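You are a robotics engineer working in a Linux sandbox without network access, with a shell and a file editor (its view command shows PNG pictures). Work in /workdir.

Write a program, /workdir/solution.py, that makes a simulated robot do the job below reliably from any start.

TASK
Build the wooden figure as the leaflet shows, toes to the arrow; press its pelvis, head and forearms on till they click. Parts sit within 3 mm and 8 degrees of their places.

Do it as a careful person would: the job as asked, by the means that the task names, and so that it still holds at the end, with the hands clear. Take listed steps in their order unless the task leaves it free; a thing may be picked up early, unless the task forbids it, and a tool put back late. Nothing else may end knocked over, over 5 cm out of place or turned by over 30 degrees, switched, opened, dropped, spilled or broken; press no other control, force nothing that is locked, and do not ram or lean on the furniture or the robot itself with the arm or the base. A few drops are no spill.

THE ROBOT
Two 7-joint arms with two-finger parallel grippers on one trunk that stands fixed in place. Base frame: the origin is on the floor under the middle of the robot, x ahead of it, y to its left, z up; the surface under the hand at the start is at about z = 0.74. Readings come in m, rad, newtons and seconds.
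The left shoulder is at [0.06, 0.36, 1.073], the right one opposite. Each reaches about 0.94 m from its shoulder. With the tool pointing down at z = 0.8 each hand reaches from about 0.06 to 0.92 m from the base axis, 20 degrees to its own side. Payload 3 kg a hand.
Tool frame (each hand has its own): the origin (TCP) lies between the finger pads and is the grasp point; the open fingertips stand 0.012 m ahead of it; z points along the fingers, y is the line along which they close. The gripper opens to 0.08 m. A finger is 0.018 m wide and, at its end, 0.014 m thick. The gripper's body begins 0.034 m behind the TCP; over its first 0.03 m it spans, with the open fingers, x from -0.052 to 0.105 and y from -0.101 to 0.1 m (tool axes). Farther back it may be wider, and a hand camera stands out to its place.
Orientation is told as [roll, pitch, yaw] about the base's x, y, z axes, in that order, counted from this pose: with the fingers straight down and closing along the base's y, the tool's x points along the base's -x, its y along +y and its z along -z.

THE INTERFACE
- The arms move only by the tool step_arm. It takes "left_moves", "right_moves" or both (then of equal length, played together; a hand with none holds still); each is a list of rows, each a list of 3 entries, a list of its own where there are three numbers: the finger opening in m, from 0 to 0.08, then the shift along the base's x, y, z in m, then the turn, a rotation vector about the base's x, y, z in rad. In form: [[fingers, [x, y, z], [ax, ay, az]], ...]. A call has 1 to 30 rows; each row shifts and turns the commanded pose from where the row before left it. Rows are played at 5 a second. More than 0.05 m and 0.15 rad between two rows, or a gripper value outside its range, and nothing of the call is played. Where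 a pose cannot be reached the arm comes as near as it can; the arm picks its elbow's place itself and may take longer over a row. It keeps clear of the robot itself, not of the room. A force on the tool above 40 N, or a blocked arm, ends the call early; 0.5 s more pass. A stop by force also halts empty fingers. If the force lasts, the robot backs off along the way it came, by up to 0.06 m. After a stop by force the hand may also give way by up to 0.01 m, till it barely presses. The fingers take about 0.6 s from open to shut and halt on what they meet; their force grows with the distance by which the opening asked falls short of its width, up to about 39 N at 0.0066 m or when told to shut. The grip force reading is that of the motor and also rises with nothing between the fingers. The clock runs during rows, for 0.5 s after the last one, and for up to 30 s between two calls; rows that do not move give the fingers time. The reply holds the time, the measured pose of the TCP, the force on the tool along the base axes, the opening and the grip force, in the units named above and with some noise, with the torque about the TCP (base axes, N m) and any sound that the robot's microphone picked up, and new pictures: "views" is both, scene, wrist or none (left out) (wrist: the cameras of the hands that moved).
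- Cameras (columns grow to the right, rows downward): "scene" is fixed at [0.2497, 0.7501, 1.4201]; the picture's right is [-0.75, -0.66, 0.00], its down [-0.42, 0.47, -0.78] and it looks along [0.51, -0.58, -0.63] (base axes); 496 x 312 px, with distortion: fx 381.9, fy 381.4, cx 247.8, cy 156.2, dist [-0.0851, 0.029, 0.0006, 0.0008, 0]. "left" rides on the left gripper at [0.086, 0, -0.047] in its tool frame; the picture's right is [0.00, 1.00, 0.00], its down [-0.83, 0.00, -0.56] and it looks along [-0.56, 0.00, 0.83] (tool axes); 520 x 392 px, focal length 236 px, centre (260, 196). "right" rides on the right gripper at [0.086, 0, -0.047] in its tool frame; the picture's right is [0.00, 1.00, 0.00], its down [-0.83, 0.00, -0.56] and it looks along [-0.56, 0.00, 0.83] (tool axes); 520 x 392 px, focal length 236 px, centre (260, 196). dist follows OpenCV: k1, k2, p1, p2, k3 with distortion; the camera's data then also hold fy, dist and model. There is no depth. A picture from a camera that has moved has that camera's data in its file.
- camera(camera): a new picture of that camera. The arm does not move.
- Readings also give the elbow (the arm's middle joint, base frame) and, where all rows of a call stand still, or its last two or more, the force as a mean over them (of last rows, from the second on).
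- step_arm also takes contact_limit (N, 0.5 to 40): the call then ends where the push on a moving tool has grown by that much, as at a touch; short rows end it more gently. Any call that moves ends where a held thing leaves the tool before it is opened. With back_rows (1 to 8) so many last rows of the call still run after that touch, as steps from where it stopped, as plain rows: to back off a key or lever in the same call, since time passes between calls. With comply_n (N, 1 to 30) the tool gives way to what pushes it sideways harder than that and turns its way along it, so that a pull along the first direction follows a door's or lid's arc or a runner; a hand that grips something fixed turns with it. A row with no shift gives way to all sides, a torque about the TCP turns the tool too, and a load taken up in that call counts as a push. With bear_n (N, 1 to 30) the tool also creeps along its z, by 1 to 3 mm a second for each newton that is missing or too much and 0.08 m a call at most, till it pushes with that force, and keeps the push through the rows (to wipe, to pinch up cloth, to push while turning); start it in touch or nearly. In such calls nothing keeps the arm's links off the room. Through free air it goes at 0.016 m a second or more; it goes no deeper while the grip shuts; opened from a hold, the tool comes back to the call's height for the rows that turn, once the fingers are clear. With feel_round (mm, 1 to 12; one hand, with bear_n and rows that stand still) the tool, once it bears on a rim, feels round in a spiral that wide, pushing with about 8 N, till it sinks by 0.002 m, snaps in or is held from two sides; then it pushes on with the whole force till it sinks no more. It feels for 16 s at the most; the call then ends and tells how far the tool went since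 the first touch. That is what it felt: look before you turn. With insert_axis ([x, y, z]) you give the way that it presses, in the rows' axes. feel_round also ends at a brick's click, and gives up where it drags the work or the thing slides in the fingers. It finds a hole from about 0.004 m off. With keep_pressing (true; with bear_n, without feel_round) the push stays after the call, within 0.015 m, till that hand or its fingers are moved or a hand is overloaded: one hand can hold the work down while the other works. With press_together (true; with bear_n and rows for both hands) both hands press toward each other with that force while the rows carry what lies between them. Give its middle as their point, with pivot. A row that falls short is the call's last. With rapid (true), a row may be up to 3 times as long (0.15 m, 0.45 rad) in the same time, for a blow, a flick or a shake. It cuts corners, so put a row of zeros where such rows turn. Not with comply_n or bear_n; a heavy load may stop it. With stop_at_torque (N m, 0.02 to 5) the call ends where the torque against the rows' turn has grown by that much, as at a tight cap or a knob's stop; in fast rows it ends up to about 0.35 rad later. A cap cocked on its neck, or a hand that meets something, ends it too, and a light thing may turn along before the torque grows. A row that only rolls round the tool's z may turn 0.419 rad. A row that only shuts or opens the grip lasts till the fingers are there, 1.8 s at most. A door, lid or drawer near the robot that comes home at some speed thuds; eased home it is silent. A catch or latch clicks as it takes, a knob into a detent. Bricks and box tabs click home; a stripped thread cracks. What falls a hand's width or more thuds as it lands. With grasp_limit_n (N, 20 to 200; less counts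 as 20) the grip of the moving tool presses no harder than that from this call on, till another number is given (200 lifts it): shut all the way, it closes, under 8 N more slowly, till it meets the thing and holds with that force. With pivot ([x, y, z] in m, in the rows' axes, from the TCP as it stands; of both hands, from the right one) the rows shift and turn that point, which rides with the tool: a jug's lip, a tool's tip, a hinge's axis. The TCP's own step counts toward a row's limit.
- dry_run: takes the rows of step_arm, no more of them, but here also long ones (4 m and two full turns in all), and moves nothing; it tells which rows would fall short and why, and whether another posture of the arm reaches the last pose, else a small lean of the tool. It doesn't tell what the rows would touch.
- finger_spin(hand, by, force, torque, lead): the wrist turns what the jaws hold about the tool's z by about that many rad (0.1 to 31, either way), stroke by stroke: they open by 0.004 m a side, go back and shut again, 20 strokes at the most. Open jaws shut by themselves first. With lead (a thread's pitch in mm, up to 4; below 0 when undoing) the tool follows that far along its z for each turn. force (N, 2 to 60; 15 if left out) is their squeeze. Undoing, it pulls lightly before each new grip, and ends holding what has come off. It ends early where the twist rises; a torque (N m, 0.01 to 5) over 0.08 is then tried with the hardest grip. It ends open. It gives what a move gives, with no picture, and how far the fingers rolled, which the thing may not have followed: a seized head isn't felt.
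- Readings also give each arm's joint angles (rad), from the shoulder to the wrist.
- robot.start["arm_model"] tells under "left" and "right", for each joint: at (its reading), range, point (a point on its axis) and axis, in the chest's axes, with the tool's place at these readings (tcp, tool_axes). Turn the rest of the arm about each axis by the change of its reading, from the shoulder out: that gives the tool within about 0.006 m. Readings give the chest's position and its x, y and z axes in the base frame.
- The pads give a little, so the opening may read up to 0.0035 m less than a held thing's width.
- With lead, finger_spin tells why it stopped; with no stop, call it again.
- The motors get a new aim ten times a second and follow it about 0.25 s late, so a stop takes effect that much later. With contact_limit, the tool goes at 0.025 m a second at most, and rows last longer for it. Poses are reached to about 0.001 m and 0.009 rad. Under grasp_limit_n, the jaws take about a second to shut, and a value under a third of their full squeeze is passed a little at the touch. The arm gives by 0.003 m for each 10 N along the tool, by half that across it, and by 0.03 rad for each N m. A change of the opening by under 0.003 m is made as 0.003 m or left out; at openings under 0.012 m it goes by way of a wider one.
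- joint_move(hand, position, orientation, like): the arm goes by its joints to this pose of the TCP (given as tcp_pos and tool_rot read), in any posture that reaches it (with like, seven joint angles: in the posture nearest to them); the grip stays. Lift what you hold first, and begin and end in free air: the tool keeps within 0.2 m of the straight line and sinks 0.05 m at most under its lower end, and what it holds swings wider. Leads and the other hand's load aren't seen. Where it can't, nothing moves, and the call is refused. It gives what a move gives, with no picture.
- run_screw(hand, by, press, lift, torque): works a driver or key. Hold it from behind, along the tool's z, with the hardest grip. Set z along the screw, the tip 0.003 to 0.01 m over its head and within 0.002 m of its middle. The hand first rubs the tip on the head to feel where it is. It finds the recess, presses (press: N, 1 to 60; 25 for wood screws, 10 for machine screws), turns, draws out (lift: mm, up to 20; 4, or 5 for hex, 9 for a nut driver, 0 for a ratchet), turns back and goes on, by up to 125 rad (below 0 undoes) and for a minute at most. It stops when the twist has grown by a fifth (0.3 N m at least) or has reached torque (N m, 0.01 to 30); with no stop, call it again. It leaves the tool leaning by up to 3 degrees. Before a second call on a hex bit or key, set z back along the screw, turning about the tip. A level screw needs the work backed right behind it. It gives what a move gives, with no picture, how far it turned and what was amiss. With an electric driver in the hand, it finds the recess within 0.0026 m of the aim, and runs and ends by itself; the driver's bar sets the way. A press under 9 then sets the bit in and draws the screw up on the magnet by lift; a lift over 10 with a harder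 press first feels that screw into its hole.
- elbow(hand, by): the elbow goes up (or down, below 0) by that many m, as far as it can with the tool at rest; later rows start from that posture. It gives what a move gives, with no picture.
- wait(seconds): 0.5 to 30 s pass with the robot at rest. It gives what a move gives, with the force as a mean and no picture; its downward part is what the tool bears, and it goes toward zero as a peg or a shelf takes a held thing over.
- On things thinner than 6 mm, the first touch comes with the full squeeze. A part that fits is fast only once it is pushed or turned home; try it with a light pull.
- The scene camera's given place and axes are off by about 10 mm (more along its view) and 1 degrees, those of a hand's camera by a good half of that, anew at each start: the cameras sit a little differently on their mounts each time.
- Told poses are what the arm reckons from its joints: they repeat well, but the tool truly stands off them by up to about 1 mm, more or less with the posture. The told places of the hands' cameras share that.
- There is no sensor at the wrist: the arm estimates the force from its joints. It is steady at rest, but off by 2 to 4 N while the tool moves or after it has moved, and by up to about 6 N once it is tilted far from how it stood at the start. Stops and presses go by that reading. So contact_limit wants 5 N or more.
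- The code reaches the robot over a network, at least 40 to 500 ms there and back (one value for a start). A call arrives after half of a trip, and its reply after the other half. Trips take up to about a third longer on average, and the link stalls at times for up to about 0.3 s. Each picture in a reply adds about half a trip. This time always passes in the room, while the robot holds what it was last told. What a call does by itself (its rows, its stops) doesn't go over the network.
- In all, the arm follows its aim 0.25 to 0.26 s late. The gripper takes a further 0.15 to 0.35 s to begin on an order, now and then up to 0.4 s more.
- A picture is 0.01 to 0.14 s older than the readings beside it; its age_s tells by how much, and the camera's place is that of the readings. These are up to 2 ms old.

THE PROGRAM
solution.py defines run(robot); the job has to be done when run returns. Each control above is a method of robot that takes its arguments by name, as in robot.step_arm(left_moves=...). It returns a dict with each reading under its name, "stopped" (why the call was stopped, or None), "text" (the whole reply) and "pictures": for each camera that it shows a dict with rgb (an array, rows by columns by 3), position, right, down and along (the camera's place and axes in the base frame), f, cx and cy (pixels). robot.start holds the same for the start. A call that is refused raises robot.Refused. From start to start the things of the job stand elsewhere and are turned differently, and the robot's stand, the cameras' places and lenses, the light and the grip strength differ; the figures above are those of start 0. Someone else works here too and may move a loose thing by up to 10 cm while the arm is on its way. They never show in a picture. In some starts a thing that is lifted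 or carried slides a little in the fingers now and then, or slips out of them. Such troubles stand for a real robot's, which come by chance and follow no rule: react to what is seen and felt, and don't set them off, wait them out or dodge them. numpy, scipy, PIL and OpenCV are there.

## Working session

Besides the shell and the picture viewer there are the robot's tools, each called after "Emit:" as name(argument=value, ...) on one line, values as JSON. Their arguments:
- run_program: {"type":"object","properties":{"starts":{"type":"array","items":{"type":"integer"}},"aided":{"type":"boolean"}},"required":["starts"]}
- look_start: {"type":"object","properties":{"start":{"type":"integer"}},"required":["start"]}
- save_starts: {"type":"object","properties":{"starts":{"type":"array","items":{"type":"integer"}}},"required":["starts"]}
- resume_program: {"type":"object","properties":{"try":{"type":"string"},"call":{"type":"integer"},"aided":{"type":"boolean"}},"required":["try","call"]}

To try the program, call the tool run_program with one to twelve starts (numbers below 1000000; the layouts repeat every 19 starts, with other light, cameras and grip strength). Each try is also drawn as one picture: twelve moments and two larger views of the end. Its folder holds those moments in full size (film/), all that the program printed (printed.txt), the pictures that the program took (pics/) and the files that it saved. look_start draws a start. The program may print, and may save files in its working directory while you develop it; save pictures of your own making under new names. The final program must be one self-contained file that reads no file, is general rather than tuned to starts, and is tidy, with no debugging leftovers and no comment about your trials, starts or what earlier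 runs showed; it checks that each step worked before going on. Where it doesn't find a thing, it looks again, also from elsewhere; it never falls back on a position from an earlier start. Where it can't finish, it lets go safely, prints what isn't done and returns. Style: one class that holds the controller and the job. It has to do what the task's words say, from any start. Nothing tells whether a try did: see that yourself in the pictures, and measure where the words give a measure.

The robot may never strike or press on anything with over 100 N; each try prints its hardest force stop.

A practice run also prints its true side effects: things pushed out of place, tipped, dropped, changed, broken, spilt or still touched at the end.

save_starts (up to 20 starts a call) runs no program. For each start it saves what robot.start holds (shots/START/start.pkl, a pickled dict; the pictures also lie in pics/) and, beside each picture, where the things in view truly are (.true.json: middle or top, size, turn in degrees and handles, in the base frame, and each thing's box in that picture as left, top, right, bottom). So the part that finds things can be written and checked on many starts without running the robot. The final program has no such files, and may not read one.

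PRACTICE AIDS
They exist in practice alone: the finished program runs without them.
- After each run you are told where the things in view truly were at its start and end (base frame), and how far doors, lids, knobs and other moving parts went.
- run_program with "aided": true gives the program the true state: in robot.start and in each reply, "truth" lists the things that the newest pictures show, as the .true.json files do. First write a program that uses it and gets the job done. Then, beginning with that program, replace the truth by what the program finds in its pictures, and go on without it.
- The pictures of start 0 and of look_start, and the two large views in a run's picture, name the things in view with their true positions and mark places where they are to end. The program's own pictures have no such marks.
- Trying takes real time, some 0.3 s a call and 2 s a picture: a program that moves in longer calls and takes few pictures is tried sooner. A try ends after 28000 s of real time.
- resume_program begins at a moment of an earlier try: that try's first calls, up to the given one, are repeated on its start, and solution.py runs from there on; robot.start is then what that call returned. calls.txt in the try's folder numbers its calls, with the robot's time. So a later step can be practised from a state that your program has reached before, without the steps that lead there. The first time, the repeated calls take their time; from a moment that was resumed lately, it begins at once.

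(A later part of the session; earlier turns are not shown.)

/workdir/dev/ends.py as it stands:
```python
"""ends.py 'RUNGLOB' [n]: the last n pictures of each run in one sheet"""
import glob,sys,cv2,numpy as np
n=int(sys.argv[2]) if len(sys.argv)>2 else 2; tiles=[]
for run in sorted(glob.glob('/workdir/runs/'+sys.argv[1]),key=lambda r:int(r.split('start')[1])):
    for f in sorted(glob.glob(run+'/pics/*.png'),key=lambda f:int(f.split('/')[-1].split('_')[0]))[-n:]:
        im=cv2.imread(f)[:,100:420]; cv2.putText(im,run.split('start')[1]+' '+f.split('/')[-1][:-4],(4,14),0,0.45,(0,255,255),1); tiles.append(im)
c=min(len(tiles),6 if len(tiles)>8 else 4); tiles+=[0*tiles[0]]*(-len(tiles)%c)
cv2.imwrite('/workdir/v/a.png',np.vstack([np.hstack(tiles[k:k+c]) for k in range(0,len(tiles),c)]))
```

```bash
cd /workdir; grep -n -E "^class |^def run|^import|^from" solution.py | cut -c1-160; echo; grep -n -E "open\(|imwrite|imread|pickle|np\.load|np\.save|truth|print\(|TODO|debug|DEBUG|trial|start [0-9]" solution.py | cut -c1-200; echo; grep -n -i "click" solution.py | cut -c1-220; echo; sed -n 1,30p solution.py | cut -c1-200; python3 -m pyflakes solution.py 2>&1 | head
```

```text
4:from the rest, and the parts' shapes are fitted to its outlines: on the table, in the fingers and on the figure. The
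8:import base64
9:import functools
10:import io
11:import itertools
12:import lzma
13:from types import SimpleNamespace
15:import cv2
16:import numpy as np
17:from scipy import ndimage
18:from scipy.optimize import least_squares, linear_sum_assignment
19:from scipy.sparse.csgraph import dijkstra
20:from scipy.spatial import ConvexHull, cKDTree
21:from scipy.spatial.transform import Rotation
989:class FigureBuilder:
2142:def run(robot):

1845:                print(f"Mishap: {amiss}.")
2139:        print("\n".join(f"Not done: {words} ({amiss})." for words, amiss in undone.items() if amiss) or "The figure is built.")

6:home if it clicks, and looked at once more. Lengths are in m unless a comment says mm.
888:CLICKING = ("pelvis", "head", "forearm")
952:    depths = [seat.pin] if seat.kind in CLICKING else [seat.pin - 0.001, seat.pin - 0.004, 0.07, 0.055, 0.04, 0.03, 0.02]
995:        self.clicks = 0
1026:        self.clicks += heard.count("snap") + heard.count("click") - heard.count("pop")
1941:        deepest = max(way.height, 0.003) if seat.kind in CLICKING else way.height
1963:    def press(self, hand, seat, clicks):
1964:        """Press the held part home, harder each time, till so many clicks have been heard in all; tells whether it met its seat."""
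1971:            if self.clicks >= clicks or unmet == 2:
1973:        return self.clicks >= clicks or unmet < 2
2004:            part, clicks, seat.threaded = self.held[hand], self.clicks, False
2006:            if seat.kind in CLICKING and not self.press(hand, seat, clicks + 1):
2016:        """Press the clicking parts again, the last one first, till each of them has been heard to take."""
2017:        seats = [seat for seat in self.seats.values() if seat.kind in CLICKING and seat.part]
2019:            plan = self.clicks < len(seats) and self.plan(seat.part, None)
2024:        if self.clicks < len(seats):
2025:            raise RuntimeError("no click was heard")
2122:            steps += [("press the clicking parts home", self.fasten, [], False)] * (seat.kind in CLICKING)

"""Builds the wooden figure of the leaflet.

The hand cameras are calibrated on the table's grain. A small pixel classifier tells wood, holes, steel and the base
from the rest, and the parts' shapes are fitted to its outlines: on the table, in the fingers and on the figure. The
base is stood between the arms with its arrow toward the robot. Then each part is fetched, threaded on its pin, pressed
home if it clicks, and looked at once more. Lengths are in m unless a comment says mm.
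"""
import base64
import functools
import io
import itertools
import lzma
from types import SimpleNamespace

import cv2
import numpy as np
from scipy import ndimage
from scipy.optimize import least_squares, linear_sum_assignment
from scipy.sparse.csgraph import dijkstra
from scipy.spatial import ConvexHull, cKDTree
from scipy.spatial.transform import Rotation

# ---- poses and arm kinematics ----

X, Y, Z = np.eye(3)
TOOL_DOWN = np.diag([-1.0, 1.0, -1.0])
REST = np.array([0.0, 0.0, 0.0, 2.1, 0.0, 1.2, -0.8])


def unit(v):
python3.13: No module named pyflakes
```

```bash
cd /workdir; sed -n 1015,1035p solution.py | cut -c1-200; echo ...; sed -n 1825,1870p solution.py | cut -c1-200; echo ...; sed -n 1960,2030p solution.py | cut -c1-200; echo ...; sed -n 2100,2150p solution.py | cut -c1-200; grep -n -v -E "^[0-9]+ [0-9.]+ s (joint_move|step_arm|camera|wait|dry_run|elbow)$" runs/057_start157/calls.txt | head
```

```text
        self.front, self.back, self.end = 0.3, 1.0, -0.52
        self.seats = figure_seats()
        self.seats["base"].part = self.base
        self.site = self.base_home = None

    # ---- moving ----

    def call(self, control, **arguments):
        reply = getattr(self.robot, control)(**arguments)
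        self.state.update(reply)
        heard = " ".join(line for line in reply["text"].splitlines() if line.startswith("heard"))
        self.clicks += heard.count("snap") + heard.count("click") - heard.count("pop")
        return reply

    def tool(self, hand):
        rotation = Rotation.from_euler("xyz", self.state[hand + "_tool_rot"]).as_matrix()
        return pose(self.state[hand + "_tcp_pos"], rotation @ TOOL_DOWN)

    def joints(self, hand):
        return np.array(self.state[hand + "_joint angles"])

...

    def lower(self, hand):
        """Get rid of a part that can't be brought anywhere: straight down till it touches, open, and up again."""
        high = self.tool(hand)
        self.slide(hand, shifted(high, (TABLE + 0.012 - high[2, 3]) * Z), contact_limit=8)
        self.fingers(hand, self.held[hand].width + 0.012, 4)
        self.held[hand] = None
        self.slide(hand, high, contact_limit=15)

    def persist(self, step, *arguments, tries=8):
        """Do a step; after a mishap empty the hands, find what is astray and try another way. Gives what is amiss, if anything."""
        self.shunned = []
        for _ in range(tries):
            try:
                self.empty_hands()
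                if self.in_doubt:
                    self.search()
                return step(*arguments)
            except Exception as mishap:
                amiss = str(mishap)
                print(f"Mishap: {amiss}.")
                self.shunned += [self.last_goal] if self.last_goal else []
        return amiss

    # ---- the figure ----

    def crowds(self, part, sites, room=None):
        """Whether a loose part would be under the base at each site, or too near the figure to be gripped."""
        if room is None:
            room = 0.018 if part.kind in ROUND and abs(part.T[2, 2]) > 0.95 else 0.03
        return cKDTree(apply(part.T, SHAPES[part.kind].skin)[:, :2]).query(sites[..., :2])[0] < 0.068 + room

    def shut_off(self, part):
        """Whether the figure, once it has grown as far as this part, would keep both arms from a good grip on it."""
        seats = list(self.seats.values())
        seats = [seat for seat in seats[:max(k for k, seat in enumerate(seats) if seat.kind == part.kind)] if seat.kind != part.kind]
        points = np.vstack([self.fixtures] + [apply(facing(self.site) @ seat.on_base, SHAPES[seat.kind].skin) for seat in seats])
        grasps = self.grasps(part, points)
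        for grasp in grasps:
            grasp.after = shifted(grasp.tool, LIFT * Z)
        return not any(sum(way.cost < 3.5 for way in self.reachable(hand, grasps, points, cKDTree(points))) > 1 for hand in HANDS)

    def move_base(self, place):
        """Stand the base at a place with its arrow toward the robot, in two goes if need be; tells whether it stands so."""
        goals = [table_goal(facing(place) @ turn(Z, yaw), 4 * abs(yaw) + 2 * bool(yaw)) for yaw in np.radians(np.arange(-180, 180, 30))]
        for _ in range(4):
...
            views = [self.look(hand, T) for T in way.viewpoints]
        raise RuntimeError(f"the {seat.kind} doesn't go on its pin")

    def press(self, hand, seat, clicks):
        """Press the held part home, harder each time, till so many clicks have been heard in all; tells whether it met its seat."""
        axis, unmet = home_of(seat)[:3, 2], 0
        rows = {hand + "_moves": [[0.0, list(-0.0006 * axis), [0, 0, 0]]] * 14}
        if seat.kind != "forearm":
            self.call("step_arm", **rows, contact_limit=12, comply_n=2)
        for force in (21, 28, 34):
            unmet += not self.call("step_arm", **rows, contact_limit=max(force - axis @ self.state[hand + "_contact_force"], 5))["stopped"]
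            if self.clicks >= clicks or unmet == 2:
                break
        return self.clicks >= clicks or unmet < 2

    def assume(self, seat, part):
        """Take it that a part sits on a seat; a round one counts as not turned, and an upper arm sags by its play on the pin."""
        sag = pose(seat.pin / 2 * Z) @ turn(Y, 0.03 * (seat.kind == "upper arm")) @ pose(-seat.pin / 2 * Z)
        seat.part, part.T = part, home_of(seat) @ sag @ turn(Z, 0.0 if seat.kind in ROUND else seat.spin)
        part.mounted, part.carrier, part.height, part.sure = True, seat.carrier.part, TABLE + seat.on_base[2, 3], False

    def confirm(self, seat, *views, least=0.55):
        """Whether a seat's part is seen on it, in these views or in new ones; if not, it counts as gone astray."""
        part = seat.part
        part.sure = bool(views) and self.sits(part, views, least)
        if not part.sure:
            views = self.views_of(middle_of(part), 2, 0.5)
            self.measure_mounted(part.carrier, views)
            part.sure = self.sits(part, views, least)
        if not part.sure:
            seat.part, part.mounted, part.T = None, False, None
        return part.sure

    def mount(self, seat, *views):
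        """Put a part on its seat and see that it sits there; one that is found nowhere else may be on it already."""
        if seat.kind == "forearm" and not (seat.carrier.part and seat.carrier.part.sure):
            self.mount(seat.carrier)
        astray = [part for part in self.parts if part.kind == seat.kind and part.T is None]
        if astray and not seat.part:
            self.assume(seat, astray[0])
            if self.confirm(seat, least=0.35 if seat.threaded else 0.55):
                return
        if not seat.part:
            hand = self.fetch(seat)
            part, clicks, seat.threaded = self.held[hand], self.clicks, False
            self.thread(hand, seat)
            if seat.kind in CLICKING and not self.press(hand, seat, clicks + 1):
                raise RuntimeError(f"the {seat.kind} has missed its pin")
            self.assume(seat, part)
            seat.threaded = True
            views = [self.let_go(hand)]
        if not self.confirm(seat, *views):
            self.suspect(seat.kind, home_of(seat))
            raise RuntimeError(f"the {seat.kind} doesn't sit on its pin")

    def fasten(self):
        """Press the clicking parts again, the last one first, till each of them has been heard to take."""
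        seats = [seat for seat in self.seats.values() if seat.kind in CLICKING and seat.part]
        for seat in seats[::-1]:
            plan = self.clicks < len(seats) and self.plan(seat.part, None)
            if plan:
                self.grip(plan)
                self.press(plan.hand, seat, len(seats))
                self.let_go(plan.hand)
        if self.clicks < len(seats):
            raise RuntimeError("no click was heard")

    def swing_chest(self, angle):
        """Turn the chest on the spine by one of the forearms, and a little more for the play in the shoulder."""
        plan, chest = cheapest(self.plan(self.seats[hand + " forearm"].part, None) for hand in HANDS), self.seats["chest"].part
        if not plan:
...
        self.way_out[hand], seat.part.T = None, home_of(seat) @ turn(Z, side * end)

    def square(self, seat):
        """Turn a foot till its toes point the arrow's way."""
        aim, angle = 0.02, self.foot_angle(seat)
        for _ in range(6):
            if abs(angle) < 0.06:
                return
            end = max(aim, angle - 1.2) if angle > 0 else 0.0
            self.nudge(seat, angle, end)
            before, angle = angle, self.foot_angle(seat)
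            if end == aim and before > 0 and abs(angle) < 0.2:
                aim += 0.01 - angle
        raise RuntimeError(f"the {seat.name} doesn't turn to the arrow")

    def steps(self):
        """What is to be done, in order: the words for it, the method and its seats, and whether all later steps need it."""
        squaring = [(f"turn the {hand} foot to the arrow", self.square, [self.seats[hand + " foot"]], False) for hand in HANDS]
        steps = [("find the parts", self.explore, [], True), ("stand the base in reach", self.set_base, [], True)]
        for seat in list(self.seats.values())[1:]:
            steps += squaring * (seat.kind == "pelvis") + [(f"put the {seat.name} on", self.mount, [seat], True)]
            steps += [step for step in squaring if step[2][0] is seat]
            steps += [("press the clicking parts home", self.fasten, [], False)] * (seat.kind in CLICKING)
        steps += [("see that the figure stands whole", self.inspect, [], False), *squaring]
        return steps + [("set the shoulders straight", self.straighten, [], False)]

    def build(self):
        steps, undone = self.steps(), {}
        for k, (words, method, seats, needed) in enumerate(steps):
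            undone[words] = self.persist(method, *seats, tries=8 if needed else 3)
            if undone[words] and needed:
                undone.update({later[0]: "not begun" for later in steps[k + 1:]})
                break
        for hand in HANDS:
            self.in_doubt = False
            undone[f"take the {hand} hand away"] = self.persist(self.park, hand, tries=3)
        for hand in HANDS:
            if self.held[hand]:
                self.lower(hand)
        print("\n".join(f"Not done: {words} ({amiss})." for words, amiss in undone.items() if amiss) or "The figure is built.")


def run(robot):
    FigureBuilder(robot).build()


# The pixel classifier: its channels at full, half and smaller scales, and its packed weights.
WIDTHS = (12, 18, 26)
WEIGHTS = """
000010RR90|NsC0{{SY43I;l!ga-h0o^Bsb!+{z}Z8ro}ELpY!7vVhBBbP#IwM0@<+`X^6I#@UEyG;IAoWe<FfXWUt8PSABb*-R4II$Egw60$Z@$eTj>8HjSg6vKjVBH6?
a!Lj;NbxUl)>hu`N~Jmh#2C$lMl09L5?G=Raj5)v29X%-A*qFRdSzt`Aqmn^N<RoBC$jqwh6H35SIzCiCCwYW#N1yzO$Gx@Bdh`8YT5S!otMe6<0@?m%%JUW_@CT`QMX+V
```

Emit:
run_program(starts=[167,168,169,170,171,172,173])

```text
start 167: the program ran to its end; ended at 1335 s after 564 calls; force stops 0; side effects: none; picture: runs/058_start167/film.png
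truly, at the start (base frame, m): figure base middle [0.665, -0.076, 0.832], turned 170.0 degrees; figure foot middle [0.553, 0.278, 0.747], turned 169.0 degrees; figure shin middle [0.742, 0.402, 0.769], turned 76.0 degrees; knee ball middle [0.774, 0.056, 0.747], turned 105.0 degrees; figure thigh middle [0.715, 0.046, 0.769], turned -114.0 degrees; figure foot middle [0.607, 0.059, 0.747], turned -111.0 degrees; figure shin middle [0.662, -0.203, 0.769], turned 122.0 degrees; knee ball middle [0.575, 0.119, 0.747], turned 35.0 degrees; figure thigh middle [0.645, 0.333, 0.769], turned -5.0 degrees; waist ball middle [0.848, -0.355, 0.756], turned -107.0 degrees; figure chest middle [0.828, -0.136, 0.77], turned -24.0 degrees; figure neck middle [0.595, -0.286, 0.746], turned 152.0 degrees; upper arm middle [0.609, -0.418, 0.77], turned 136.0 degrees; upper arm middle [0.842, -0.059, 0.77], turned -177.0 degrees; figure pelvis middle [0.816, -0.547, 0.754], turned -14.0 degrees; figure head middle [0.874, -0.485, 0.754], turned -74.0 degrees
truly, at the end (base frame, m): figure base middle [0.596, -0.001, 0.832], turned -91.0 degrees; figure foot middle [0.584, 0.014, 0.769], turned -94.0 degrees; figure shin middle [0.597, 0.014, 0.806], turned 61.0 degrees; knee ball middle [0.596, -0.015, 0.842], turned 14.0 degrees; figure thigh middle [0.596, -0.015, 0.878], turned -160.0 degrees; figure foot middle [0.584, -0.014, 0.769], turned -92.0 degrees; figure shin middle [0.596, -0.015, 0.806], turned 155.0 degrees; knee ball middle [0.596, 0.014, 0.842], turned 50.0 degrees; figure thigh middle [0.596, 0.014, 0.878], turned -109.0 degrees; waist ball middle [0.596, -0.001, 0.948], turned -86.0 degrees; figure chest middle [0.596, -0.001, 0.986], turned 90.0 degrees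; figure neck middle [0.596, -0.001, 1.014], turned -155.0 degrees; upper arm middle [0.597, -0.06, 1.022], turned 142.0 degrees; upper arm middle [0.596, 0.059, 1.022], turned 160.0 degrees; figure pelvis middle [0.596, -0.001, 0.971], turned 90.0 degrees; figure head middle [0.597, -0.001, 1.041], turned -169.0 degrees
The figure is built.

start 168: the program ran to its end; ended at 1089 s after 458 calls; force stops 0; side effects: none; picture: runs/058_start168/film.png
truly, at the start (base frame, m): figure base middle [0.671, -0.058, 0.832], turned -56.0 degrees; figure foot middle [0.8, 0.097, 0.747], turned 100.0 degrees; figure shin middle [0.591, 0.163, 0.769], turned 76.0 degrees; knee ball middle [0.635, 0.232, 0.747], turned -145.0 degrees; figure thigh middle [0.648, 0.117, 0.769], turned 44.0 degrees; figure foot middle [0.718, 0.374, 0.747], turned 143.0 degrees; figure shin middle [0.845, 0.261, 0.777], turned 28.0 degrees; knee ball middle [0.784, 0.424, 0.747], turned -74.0 degrees; figure thigh middle [0.764, 0.258, 0.777], turned 51.0 degrees; waist ball middle [0.809, -0.086, 0.748], turned 21.0 degrees; figure chest middle [0.899, -0.294, 0.778], turned -49.0 degrees; figure neck middle [0.757, -0.349, 0.754], turned 133.0 degrees; upper arm middle [0.65, -0.215, 0.77], turned -142.0 degrees; upper arm middle [0.862, -0.089, 0.77], turned 92.0 degrees; figure pelvis middle [0.791, -0.4, 0.763], turned -142.0 degrees; figure head middle [0.589, -0.227, 0.753], turned 133.0 degrees
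truly, at the end (base frame, m): figure base middle [0.624, 0.0, 0.832], turned -90.0 degrees; figure foot middle [0.612, -0.013, 0.769], turned -91.0 degrees; figure shin middle [0.624, -0.014, 0.806], turned 39.0 degrees; knee ball middle [0.624, -0.013, 0.842], turned 176.0 degrees; figure thigh middle [0.624, -0.014, 0.878], turned 19.0 degrees; figure foot middle [0.612, 0.014, 0.769], turned -92.0 degrees; figure shin middle [0.624, 0.014, 0.806], turned -42.0 degrees; knee ball middle [0.625, 0.014, 0.842], turned -86.0 degrees; figure thigh middle [0.625, 0.014, 0.878], turned 54.0 degrees; waist ball middle [0.624, 0.0, 0.948], turned 25.0 degrees; figure chest middle [0.624, 0.0, 0.986], turned 91.0 degrees; figure neck middle [0.624, 0.0, 1.014], turned 158.0 degrees; upper arm middle [0.626, -0.059, 1.022], turned -169.0 degrees; upper arm middle [0.623, 0.06, 1.022], turned 142.0 degrees; figure pelvis middle [0.624, 0.0, 0.971], turned 90.0 degrees; figure head middle [0.625, 0.0, 1.041], turned -87.0 degrees
The figure is built.

start 169: the program ran to its end; ended at 1257 s after 520 calls; force stops 0; side effects: none; picture: runs/058_start169/film.png
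truly, at the start (base frame, m): figure base middle [0.563, -0.082, 0.832], turned -117.0 degrees; figure foot middle [0.785, -0.003, 0.747], turned 180.0 degrees; figure shin middle [0.492, 0.08, 0.769], turned 90.0 degrees; knee ball middle [0.758, 0.285, 0.747], turned -110.0 degrees; figure thigh middle [0.72, 0.331, 0.769], turned -169.0 degrees; figure foot middle [0.772, 0.096, 0.747], turned -174.0 degrees; figure shin middle [0.539, 0.328, 0.769], turned 119.0 degrees; knee ball middle [0.477, 0.151, 0.747], turned -142.0 degrees; figure thigh middle [0.537, 0.164, 0.777], turned 176.0 degrees; waist ball middle [0.721, -0.095, 0.748], turned -151.0 degrees; figure chest middle [0.682, -0.492, 0.77], turned -170.0 degrees; figure neck middle [0.755, -0.326, 0.754], turned -106.0 degrees; upper arm middle [0.698, -0.021, 0.77], turned 21.0 degrees; upper arm middle [0.94, -0.361, 0.77], turned 34.0 degrees; figure pelvis middle [0.531, -0.252, 0.753], turned 66.0 degrees; figure head middle [0.836, -0.159, 0.753], turned 147.0 degrees
truly, at the end (base frame, m): figure base middle [0.604, -0.001, 0.832], turned -89.0 degrees; figure foot middle [0.592, -0.015, 0.769], turned -87.0 degrees; figure shin middle [0.605, -0.015, 0.806], turned 140.0 degrees; knee ball middle [0.604, 0.013, 0.842], turned -177.0 degrees; figure thigh middle [0.604, 0.013, 0.878], turned 176.0 degrees; figure foot middle [0.592, 0.012, 0.769], turned -89.0 degrees; figure shin middle [0.604, 0.013, 0.806], turned 148.0 degrees; knee ball middle [0.605, -0.015, 0.842], turned -164.0 degrees; figure thigh middle [0.605, -0.015, 0.878], turned 167.0 degrees; waist ball middle [0.604, -0.001, 0.948], turned -154.0 degrees; figure chest middle [0.604, -0.001, 0.986], turned -88.0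 degrees; figure neck middle [0.605, -0.001, 1.014], turned -79.0 degrees; upper arm middle [0.602, 0.058, 1.022], turned -104.0 degrees; upper arm middle [0.606, -0.061, 1.022], turned -3.0 degrees; figure pelvis middle [0.604, -0.001, 0.971], turned 91.0 degrees; figure head middle [0.604, -0.001, 1.041], turned 113.0 degrees
Mishap: the head can't be brought to its place in this grip.
The figure is built.

start 170: the program ran to its end; ended at 1466 s after 560 calls; force stops 0; side effects: none; picture: runs/058_start170/film.png
truly, at the start (base frame, m): figure base middle [0.574, 0.086, 0.832], turned -3.0 degrees; figure foot middle [0.513, 0.395, 0.747], turned -128.0 degrees; figure shin middle [0.553, 0.508, 0.769], turned 17.0 degrees; knee ball middle [0.841, 0.045, 0.747], turned -169.0 degrees; figure thigh middle [0.718, 0.378, 0.777], turned -133.0 degrees; figure foot middle [0.57, 0.253, 0.747], turned -102.0 degrees; figure shin middle [0.822, 0.13, 0.769], turned -47.0 degrees; knee ball middle [0.598, 0.414, 0.747], turned -16.0 degrees; figure thigh middle [0.488, 0.333, 0.769], turned -132.0 degrees; waist ball middle [0.569, -0.025, 0.748], turned -156.0 degrees; figure chest middle [0.746, -0.255, 0.778], turned 44.0 degrees; figure neck middle [0.593, -0.121, 0.746], turned 122.0 degrees; upper arm middle [0.61, -0.076, 0.77], turned 79.0 degrees; upper arm middle [0.654, -0.154, 0.778], turned 83.0 degrees; figure pelvis middle [0.724, 0.096, 0.75], turned -37.0 degrees; figure head middle [0.709, -0.063, 0.753], turned 118.0 degrees
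truly, at the end (base frame, m): figure base middle [0.592, -0.001, 0.832], turned -90.0 degrees; figure foot middle [0.579, -0.015, 0.769], turned -89.0 degrees; figure shin middle [0.591, 0.013, 0.806], turned 1.0 degrees; knee ball middle [0.591, -0.015, 0.842], turned -35.0 degrees; figure thigh middle [0.591, 0.013, 0.878], turned -160.0 degrees; figure foot middle [0.579, 0.014, 0.769], turned -92.0 degrees; figure shin middle [0.591, -0.015, 0.806], turned -72.0 degrees; knee ball middle [0.592, 0.013, 0.842], turned -35.0 degrees; figure thigh middle [0.592, -0.015, 0.878], turned -118.0 degrees; waist ball middle [0.592, -0.001, 0.948], turned -124.0 degrees; figure chest middle [0.591, -0.001, 0.986], turned 90.0 degrees; figure neck middle [0.592, -0.002, 1.014], turned 164.0 degrees; upper arm middle [0.591, -0.06, 1.022], turned 15.0 degrees; upper arm middle [0.591, 0.058, 1.022], turned 1.0 degrees; figure pelvis middle [0.592, -0.001, 0.971], turned 90.0 degrees; figure head middle [0.592, -0.001, 1.041], turned -97.0 degrees
The figure is built.

start 171: the program ran to its end; ended at 1315 s after 551 calls; force stops 0; side effects: none; picture: runs/058_start171/film.png
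truly, at the start (base frame, m): figure base middle [0.881, 0.034, 0.832], turned -132.0 degrees; figure foot middle [0.578, 0.256, 0.747], turned -45.0 degrees; figure shin middle [0.674, 0.22, 0.769], turned -12.0 degrees; knee ball middle [0.665, 0.416, 0.747], turned -174.0 degrees; figure thigh middle [0.743, 0.311, 0.777], turned -125.0 degrees; figure foot middle [0.611, 0.089, 0.747], turned -109.0 degrees; figure shin middle [0.706, 0.111, 0.769], turned 148.0 degrees; knee ball middle [0.621, 0.188, 0.747], turned 153.0 degrees; figure thigh middle [0.677, 0.172, 0.769], turned 14.0 degrees; waist ball middle [0.818, 0.184, 0.748], turned -92.0 degrees; figure chest middle [0.565, -0.15, 0.77], turned 105.0 degrees; figure neck middle [0.532, -0.368, 0.746], turned 135.0 degrees; upper arm middle [0.715, 0.067, 0.77], turned 77.0 degrees; upper arm middle [0.754, -0.165, 0.778], turned 93.0 degrees; figure pelvis middle [0.556, -0.045, 0.75], turned 45.0 degrees; figure head middle [0.639, -0.383, 0.753], turned -5.0 degrees
truly, at the end (base frame, m): figure base middle [0.604, 0.0, 0.832], turned -90.0 degrees; figure foot middle [0.592, -0.013, 0.769], turned -94.0 degrees; figure shin middle [0.604, 0.014, 0.806], turned -23.0 degrees; knee ball middle [0.604, 0.014, 0.842], turned 156.0 degrees; figure thigh middle [0.604, 0.014, 0.878], turned -158.0 degrees; figure foot middle [0.592, 0.013, 0.769], turned -90.0 degrees; figure shin middle [0.604, -0.014, 0.806], turned 157.0 degrees; knee ball middle [0.604, -0.014, 0.842], turned 130.0 degrees; figure thigh middle [0.604, -0.014, 0.878], turned 10.0 degrees; waist ball middle [0.604, -0.001, 0.948], turned -164.0 degrees; figure chest middle [0.604, 0.0, 0.986], turned 90.0 degrees; figure neck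 middle [0.604, 0.0, 1.014], turned -179.0 degrees; upper arm middle [0.604, 0.059, 1.022], turned 5.0 degrees; upper arm middle [0.604, -0.06, 1.022], turned 118.0 degrees; figure pelvis middle [0.604, 0.0, 0.971], turned 91.0 degrees; figure head middle [0.604, -0.001, 1.041], turned 124.0 degrees
Mishap: the fingers didn't close on the foot.
Mishap: the foot is not where it was.
The figure is built.

start 172: the program ran to its end; ended at 1540 s after 590 calls; force stops 0; side effects: none; picture: runs/058_start172/film.png
truly, at the start (base frame, m): figure base middle [0.707, -0.007, 0.832], turned 35.0 degrees; figure foot middle [0.653, 0.289, 0.747], turned 134.0 degrees; figure shin middle [0.577, 0.423, 0.769], turned -162.0 degrees; knee ball middle [0.545, 0.099, 0.747], turned 70.0 degrees; figure thigh middle [0.661, 0.219, 0.769], turned -121.0 degrees; figure foot middle [0.525, 0.405, 0.747], turned 173.0 degrees; figure shin middle [0.602, 0.267, 0.769], turned -85.0 degrees; knee ball middle [0.754, 0.299, 0.755], turned 138.0 degrees; figure thigh middle [0.874, 0.119, 0.75], turned -167.0 degrees; waist ball middle [0.576, -0.41, 0.748], turned -165.0 degrees; figure chest middle [0.586, -0.248, 0.77], turned -169.0 degrees; figure neck middle [0.765, -0.376, 0.754], turned -69.0 degrees; upper arm middle [0.547, 0.041, 0.77], turned 152.0 degrees; upper arm middle [0.614, -0.133, 0.77], turned 143.0 degrees; figure pelvis middle [0.885, -0.051, 0.75], turned 87.0 degrees; figure head middle [0.562, -0.056, 0.753], turned -140.0 degrees
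truly, at the end (base frame, m): figure base middle [0.667, 0.002, 0.832], turned -90.0 degrees; figure foot middle [0.654, -0.011, 0.769], turned -92.0 degrees; figure shin middle [0.667, 0.016, 0.806], turned 174.0 degrees; knee ball middle [0.667, -0.012, 0.842], turned 94.0 degrees; figure thigh middle [0.667, 0.016, 0.878], turned -127.0 degrees; figure foot middle [0.654, 0.016, 0.769], turned -91.0 degrees; figure shin middle [0.666, -0.012, 0.806], turned -81.0 degrees; knee ball middle [0.667, 0.016, 0.842], turned 111.0 degrees; figure thigh middle [0.666, -0.012, 0.878], turned 72.0 degrees; waist ball middle [0.667, 0.002, 0.948], turned -113.0 degrees; figure chest middle [0.666, 0.002, 0.986], turned 89.0 degrees; figure neck middle [0.666, 0.002, 1.014], turned -5.0 degrees; upper arm middle [0.667, 0.062, 1.022], turned 161.0 degrees; upper arm middle [0.666, -0.057, 1.022], turned 139.0 degrees; figure pelvis middle [0.667, 0.002, 0.971], turned 90.0 degrees; figure head middle [0.667, 0.002, 1.041], turned -89.0 degrees
Mishap: the thigh lies otherwise than it seemed.
Mishap: the shin has slid too far in the fingers.
Mishap: the pelvis has slid too far in the fingers.
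The figure is built.

start 173: the program ran to its end; ended at 1368 s after 513 calls; force stops 0; side effects: none; picture: runs/058_start173/film.png
truly, at the start (base frame, m): figure base middle [0.724, 0.041, 0.832], turned -73.0 degrees; figure foot middle [0.465, 0.161, 0.747], turned -71.0 degrees; figure shin middle [0.431, 0.292, 0.769], turned -86.0 degrees; knee ball middle [0.621, 0.229, 0.747], turned -52.0 degrees; figure thigh middle [0.385, 0.186, 0.769], turned 80.0 degrees; figure foot middle [0.367, 0.23, 0.747], turned 86.0 degrees; figure shin middle [0.497, 0.318, 0.777], turned -86.0 degrees; knee ball middle [0.564, 0.064, 0.747], turned 93.0 degrees; figure thigh middle [0.439, 0.355, 0.769], turned 172.0 degrees; waist ball middle [0.447, -0.007, 0.748], turned -94.0 degrees; figure chest middle [0.684, -0.208, 0.77], turned -45.0 degrees; figure neck middle [0.428, -0.068, 0.746], turned 115.0 degrees; upper arm middle [0.464, 0.095, 0.77], turned 158.0 degrees; upper arm middle [0.345, 0.09, 0.77], turned -115.0 degrees; figure pelvis middle [0.662, -0.354, 0.753], turned -125.0 degrees; figure head middle [0.541, -0.099, 0.754], turned 30.0 degrees
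truly, at the end (base frame, m): figure base middle [0.636, 0.003, 0.832], turned -92.0 degrees; figure foot middle [0.624, 0.017, 0.769], turned -92.0 degrees; figure shin middle [0.636, -0.011, 0.806], turned 89.0 degrees; knee ball middle [0.637, 0.017, 0.842], turned -52.0 degrees; figure thigh middle [0.636, -0.011, 0.878], turned 71.0 degrees; figure foot middle [0.624, -0.01, 0.769], turned -92.0 degrees; figure shin middle [0.637, 0.017, 0.806], turned -168.0 degrees; knee ball middle [0.636, -0.011, 0.842], turned 75.0 degrees; figure thigh middle [0.637, 0.017, 0.878], turned 175.0 degrees; waist ball middle [0.636, 0.003, 0.948], turned -97.0 degrees; figure chest middle [0.636, 0.003, 0.986], turned 88.0 degrees; figure neck middle [0.636, 0.003, 1.014], turned 57.0 degrees; upper arm middle [0.638, 0.062, 1.022], turned 172.0 degrees; upper arm middle [0.634, -0.057, 1.022], turned 173.0 degrees; figure pelvis middle [0.636, 0.003, 0.971], turned 88.0 degrees; figure head middle [0.636, 0.003, 1.041], turned 73.0 degrees
Mishap: something has slipped out of the left hand.
The figure is built.
```

```bash
cd /workdir; ls runs/057_start157/pics | grep png | awk -F_ '{print $1"_"$2}' | tr '\n' ' ' | cut -c1-3000; echo; cat runs/057_start157/pics/$(ls runs/057_start157/pics | grep json | sed -n 50p) | tr -d '\n ' | cut -c1-600; echo; grep -n "met something" solution.py | cut -c1-200
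```

```text
000_left.png 000_right.png 000_scene.png 003_left.png 006_left.png 009_left.png 011_left.png 014_left.png 017_left.png 019_left.png 022_left.png 026_right.png 029_right.png 031_right.png 034_right.png 036_right.png 039_right.png 041_right.png 044_right.png 048_left.png 049_left.png 055_left.png 057_left.png 061_left.png 064_left.png 068_right.png 069_right.png 074_right.png 077_right.png 080_right.png 082_right.png 086_right.png 088_right.png 092_right.png 100_right.png 103_right.png 105_right.png 109_left.png 110_left.png 115_left.png 117_left.png 120_left.png 123_left.png 126_right.png 127_right.png 132_right.png 134_right.png 135_right.png 141_right.png 143_right.png 148_right.png 151_right.png 153_right.png 157_left.png 159_left.png 161_left.png 163_left.png 165_left.png 168_left.png 170_left.png 172_left.png 175_right.png 178_right.png 180_right.png 182_right.png 184_right.png 186_right.png 189_right.png 191_right.png 194_right.png 195_right.png 199_right.png 201_right.png 204_right.png 207_right.png 210_right.png 211_right.png 215_right.png 221_right.png 222_right.png 223_right.png 226_right.png 230_right.png 233_right.png 235_right.png 238_right.png 241_right.png 251_right.png 254_right.png 259_left.png 260_left.png 264_left.png 269_left.png 270_left.png 272_left.png 275_left.png 278_left.png 281_left.png 284_left.png 294_left.png 297_left.png 301_left.png 302_left.png 306_left.png 308_left.png 309_left.png 310_left.png 313_left.png 317_left.png 320_right.png 321_right.png 325_right.png 329_right.png 330_right.png 331_right.png 334_right.png 337_right.png 340_left.png 341_left.png 347_left.png 348_left.png 352_left.png 355_left.png 356_left.png 357_left.png 361_left.png 363_left.png 364_left.png 365_left.png 368_left.png 371_left.png 373_left.png 374_left.png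 379_left.png 381_left.png 382_left.png 383_left.png 386_left.png 389_left.png 392_left.png 393_left.png 398_left.png 400_left.png 401_left.png 402_left.png 405_left.png 408_left.png 411_left.png 412_left.png 417_left.png 420_left.png 421_left.png 422_left.png 425_left.png 428_left.png 431_left.png 434_left.png 437_left.png 441_left.png 445_right.png 446_right.png 450_right.png 458_right.png 461_right.png 464_right.png 466_right.png 467_right.png 471_right.png 476_right.png 477_right.png 478_right.png 481_right.png 486_right.png 491_right.png 492_right.png 496_right.png 498_right.png 499_right.png 500_right.png 503_right.png 506_right.png 509_right.png 510_right.png 515_right.png 518_right.png 519_right.png 520_right.png 523_right.png 526_right.png 529_right.png 530_right.png 534_right.png 537_right.png 538_right.png 539_right.png 543_right.png 546_right.png 549_right.png 550_right.png 554_right.png 561_right.png 562_right.png 563_right.png 566_right.png 572_right.png 576_right.png 577_right.png 581_right.png 585_right.png 586_right.png 587_right.png 590_right.png 593_right.png 596_right.png 598_right.png 601_right.png 602_right.png 606_right.png 609_right.png 610_right.png 611_right.p

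{"position":[0.5317,-0.0001,1.2671],"right":[-0.0038,1.0,0.0013],"down":[0.9519,0.0032,0.3064],"along":[0.3064,0.0024,-0.9519],"f":235.5,"cx":260.0,"cy":196.0,"age_s":0.074}

1227:            raise RuntimeError(f"the {hand} arm has met something on its way")
1692:            raise RuntimeError(f"the fingers met something on their way to the {part.kind}")
2096:            raise RuntimeError(f"a finger met something on its way to the {seat.name}")
```

```bash
cd /workdir/dev; export OPENBLAS_NUM_THREADS=1; python3 ends.py '058_start*'; cp ../v/a.png ../v/ends058.png
python3 - <<'E'
import glob,cv2,numpy as np
fs=[f for f in sorted(glob.glob('/workdir/runs/057_start157/pics/*.png')) if 300<=int(f.split('/')[-1].split('_')[0])<=365]
tiles=[]
for f in fs:
    im=cv2.resize(cv2.imread(f),None,fx=0.6,fy=0.6,interpolation=cv2.INTER_AREA); cv2.putText(im,f.split('/')[-1][:-4],(4,14),0,0.45,(0,255,255),1); tiles.append(im)
c=6; tiles+=[0*tiles[0]]*(-len(tiles)%c)
cv2.imwrite('/workdir/v/b.png',np.vstack([np.hstack(tiles[k:k+c]) for k in range(0,len(tiles),c)]))
E
sed -n 1680,1700p ../solution.py | cut -c1-200
```

```text
            self.measure_mounted(part, views)
        else:
            self.recognise(part, views)
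        near = [g for g in self.grasps(part, self.obstacles(part), *plan.makeshift)
                if g.width == grasp.width and close(g.tool, grasp.tool, 0.025, 0.25)]
        near = [g for g in near if settle(self.arms[hand], g.tool[None], self.joints(hand)[None], 12, margin=0.08, pull=0.0)[1][0]]
        if not near:
            raise RuntimeError(f"the {part.kind} lies otherwise than it seemed")
        grasp = min(near, key=lambda g: np.linalg.norm(g.grip[:3, 3] - grasp.grip[:3, 3]))
        self.opening[hand], self.way_out[hand] = grasp.opening, backed(grasp.tool, 0.06)
        self.slide(hand, backed(grasp.tool, 0.06), backed(grasp.tool, 0.04))
        if self.slide(hand, grasp.tool, step=0.005, contact_limit=10)["stopped"]:
            raise RuntimeError(f"the fingers met something on their way to the {part.kind}")
        self.fingers(hand, 0.0, 1)
        if not -0.005 < self.width(hand) - grasp.width < 0.003 + 0.03 * abs(plan.makeshift[0]):
            self.fingers(hand, grasp.opening)
            raise RuntimeError(f"the fingers didn't close on the {part.kind}")
        part.grip = shifted(grasp.grip, (inv(self.tool(hand)) @ grasp.tool)[:3, 3] * [1, 0, 1])
        part.width, part.taken, part.doubts, self.held[hand] = grasp.width, part.grip, 0, part

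    def pick(self, plan):
```

View /workdir/v/ends058.png

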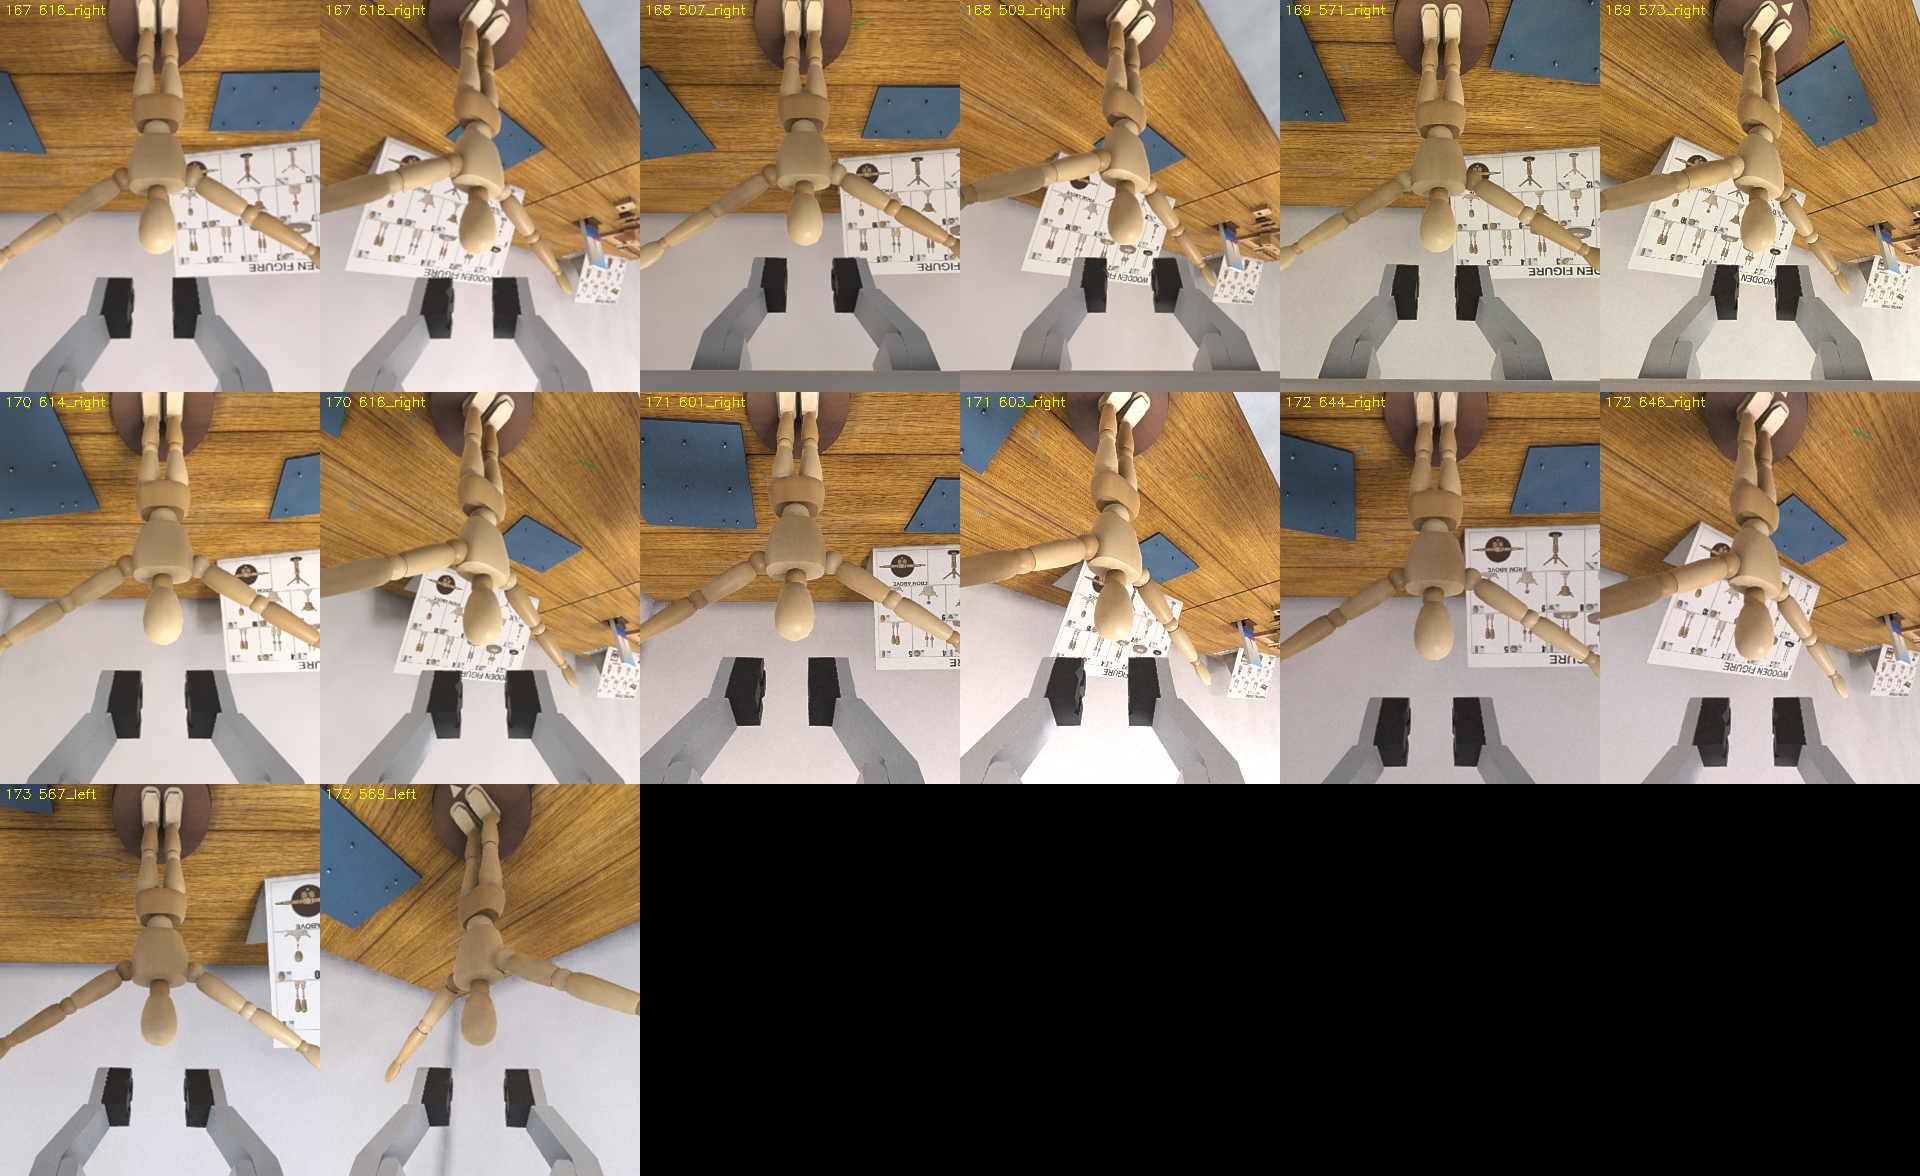

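View /workdir/v/b.png

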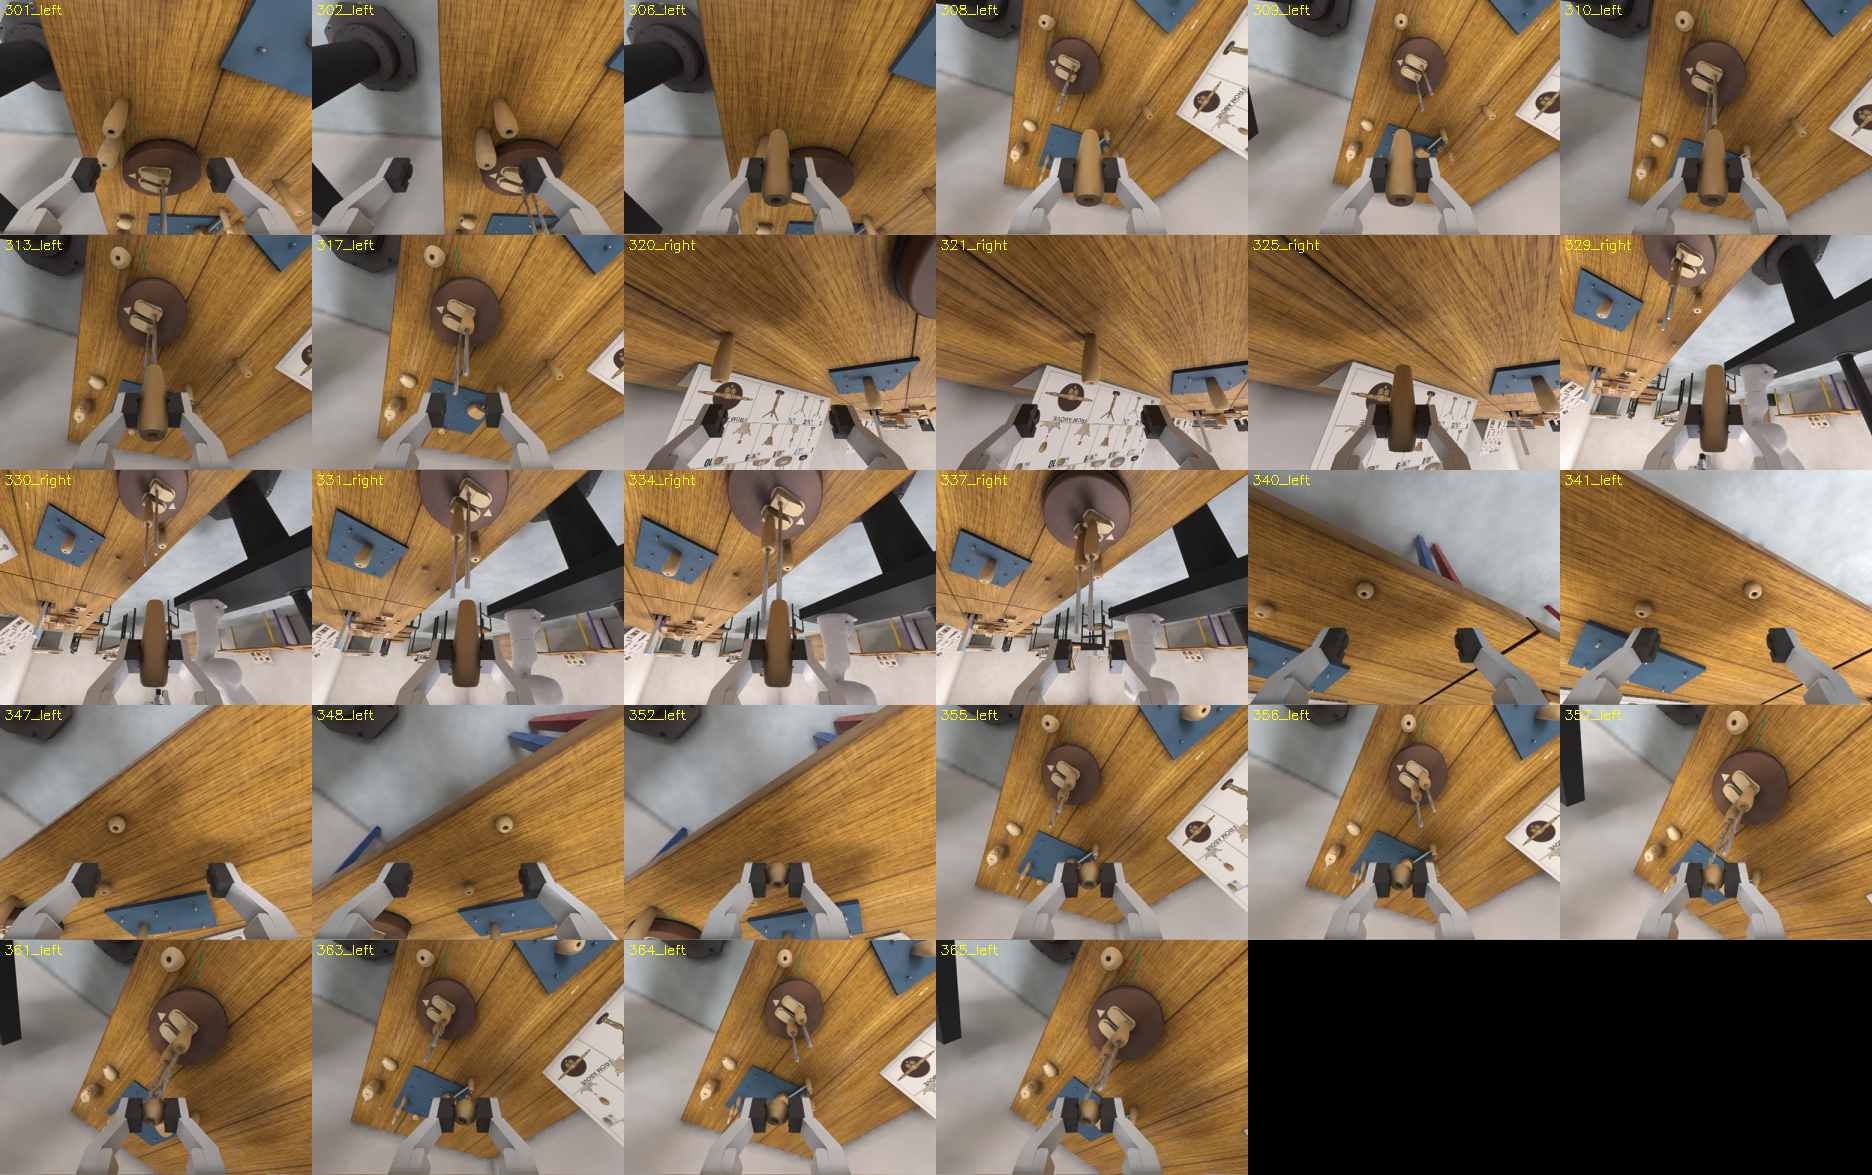

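```bash
cd /workdir; for d in runs/057_start* runs/058_start*; do cmp -s solution.py $d/solution.py || echo differs $d; done; echo built: $(grep -l "The figure is built" runs/05[78]_start*/printed.txt | wc -l); for p in "slipped out" "slid too far" "didn't close" "met something" "Not done"; do echo "$p:" $(grep -l "$p" runs/05[78]_start*/printed.txt | sed 's/.*start//; s/\/.*//'); done
```

```text
built: 19
slipped out: 155 157 173
slid too far: 164 172
didn't close: 165 171
met something: 157
Not done:
```

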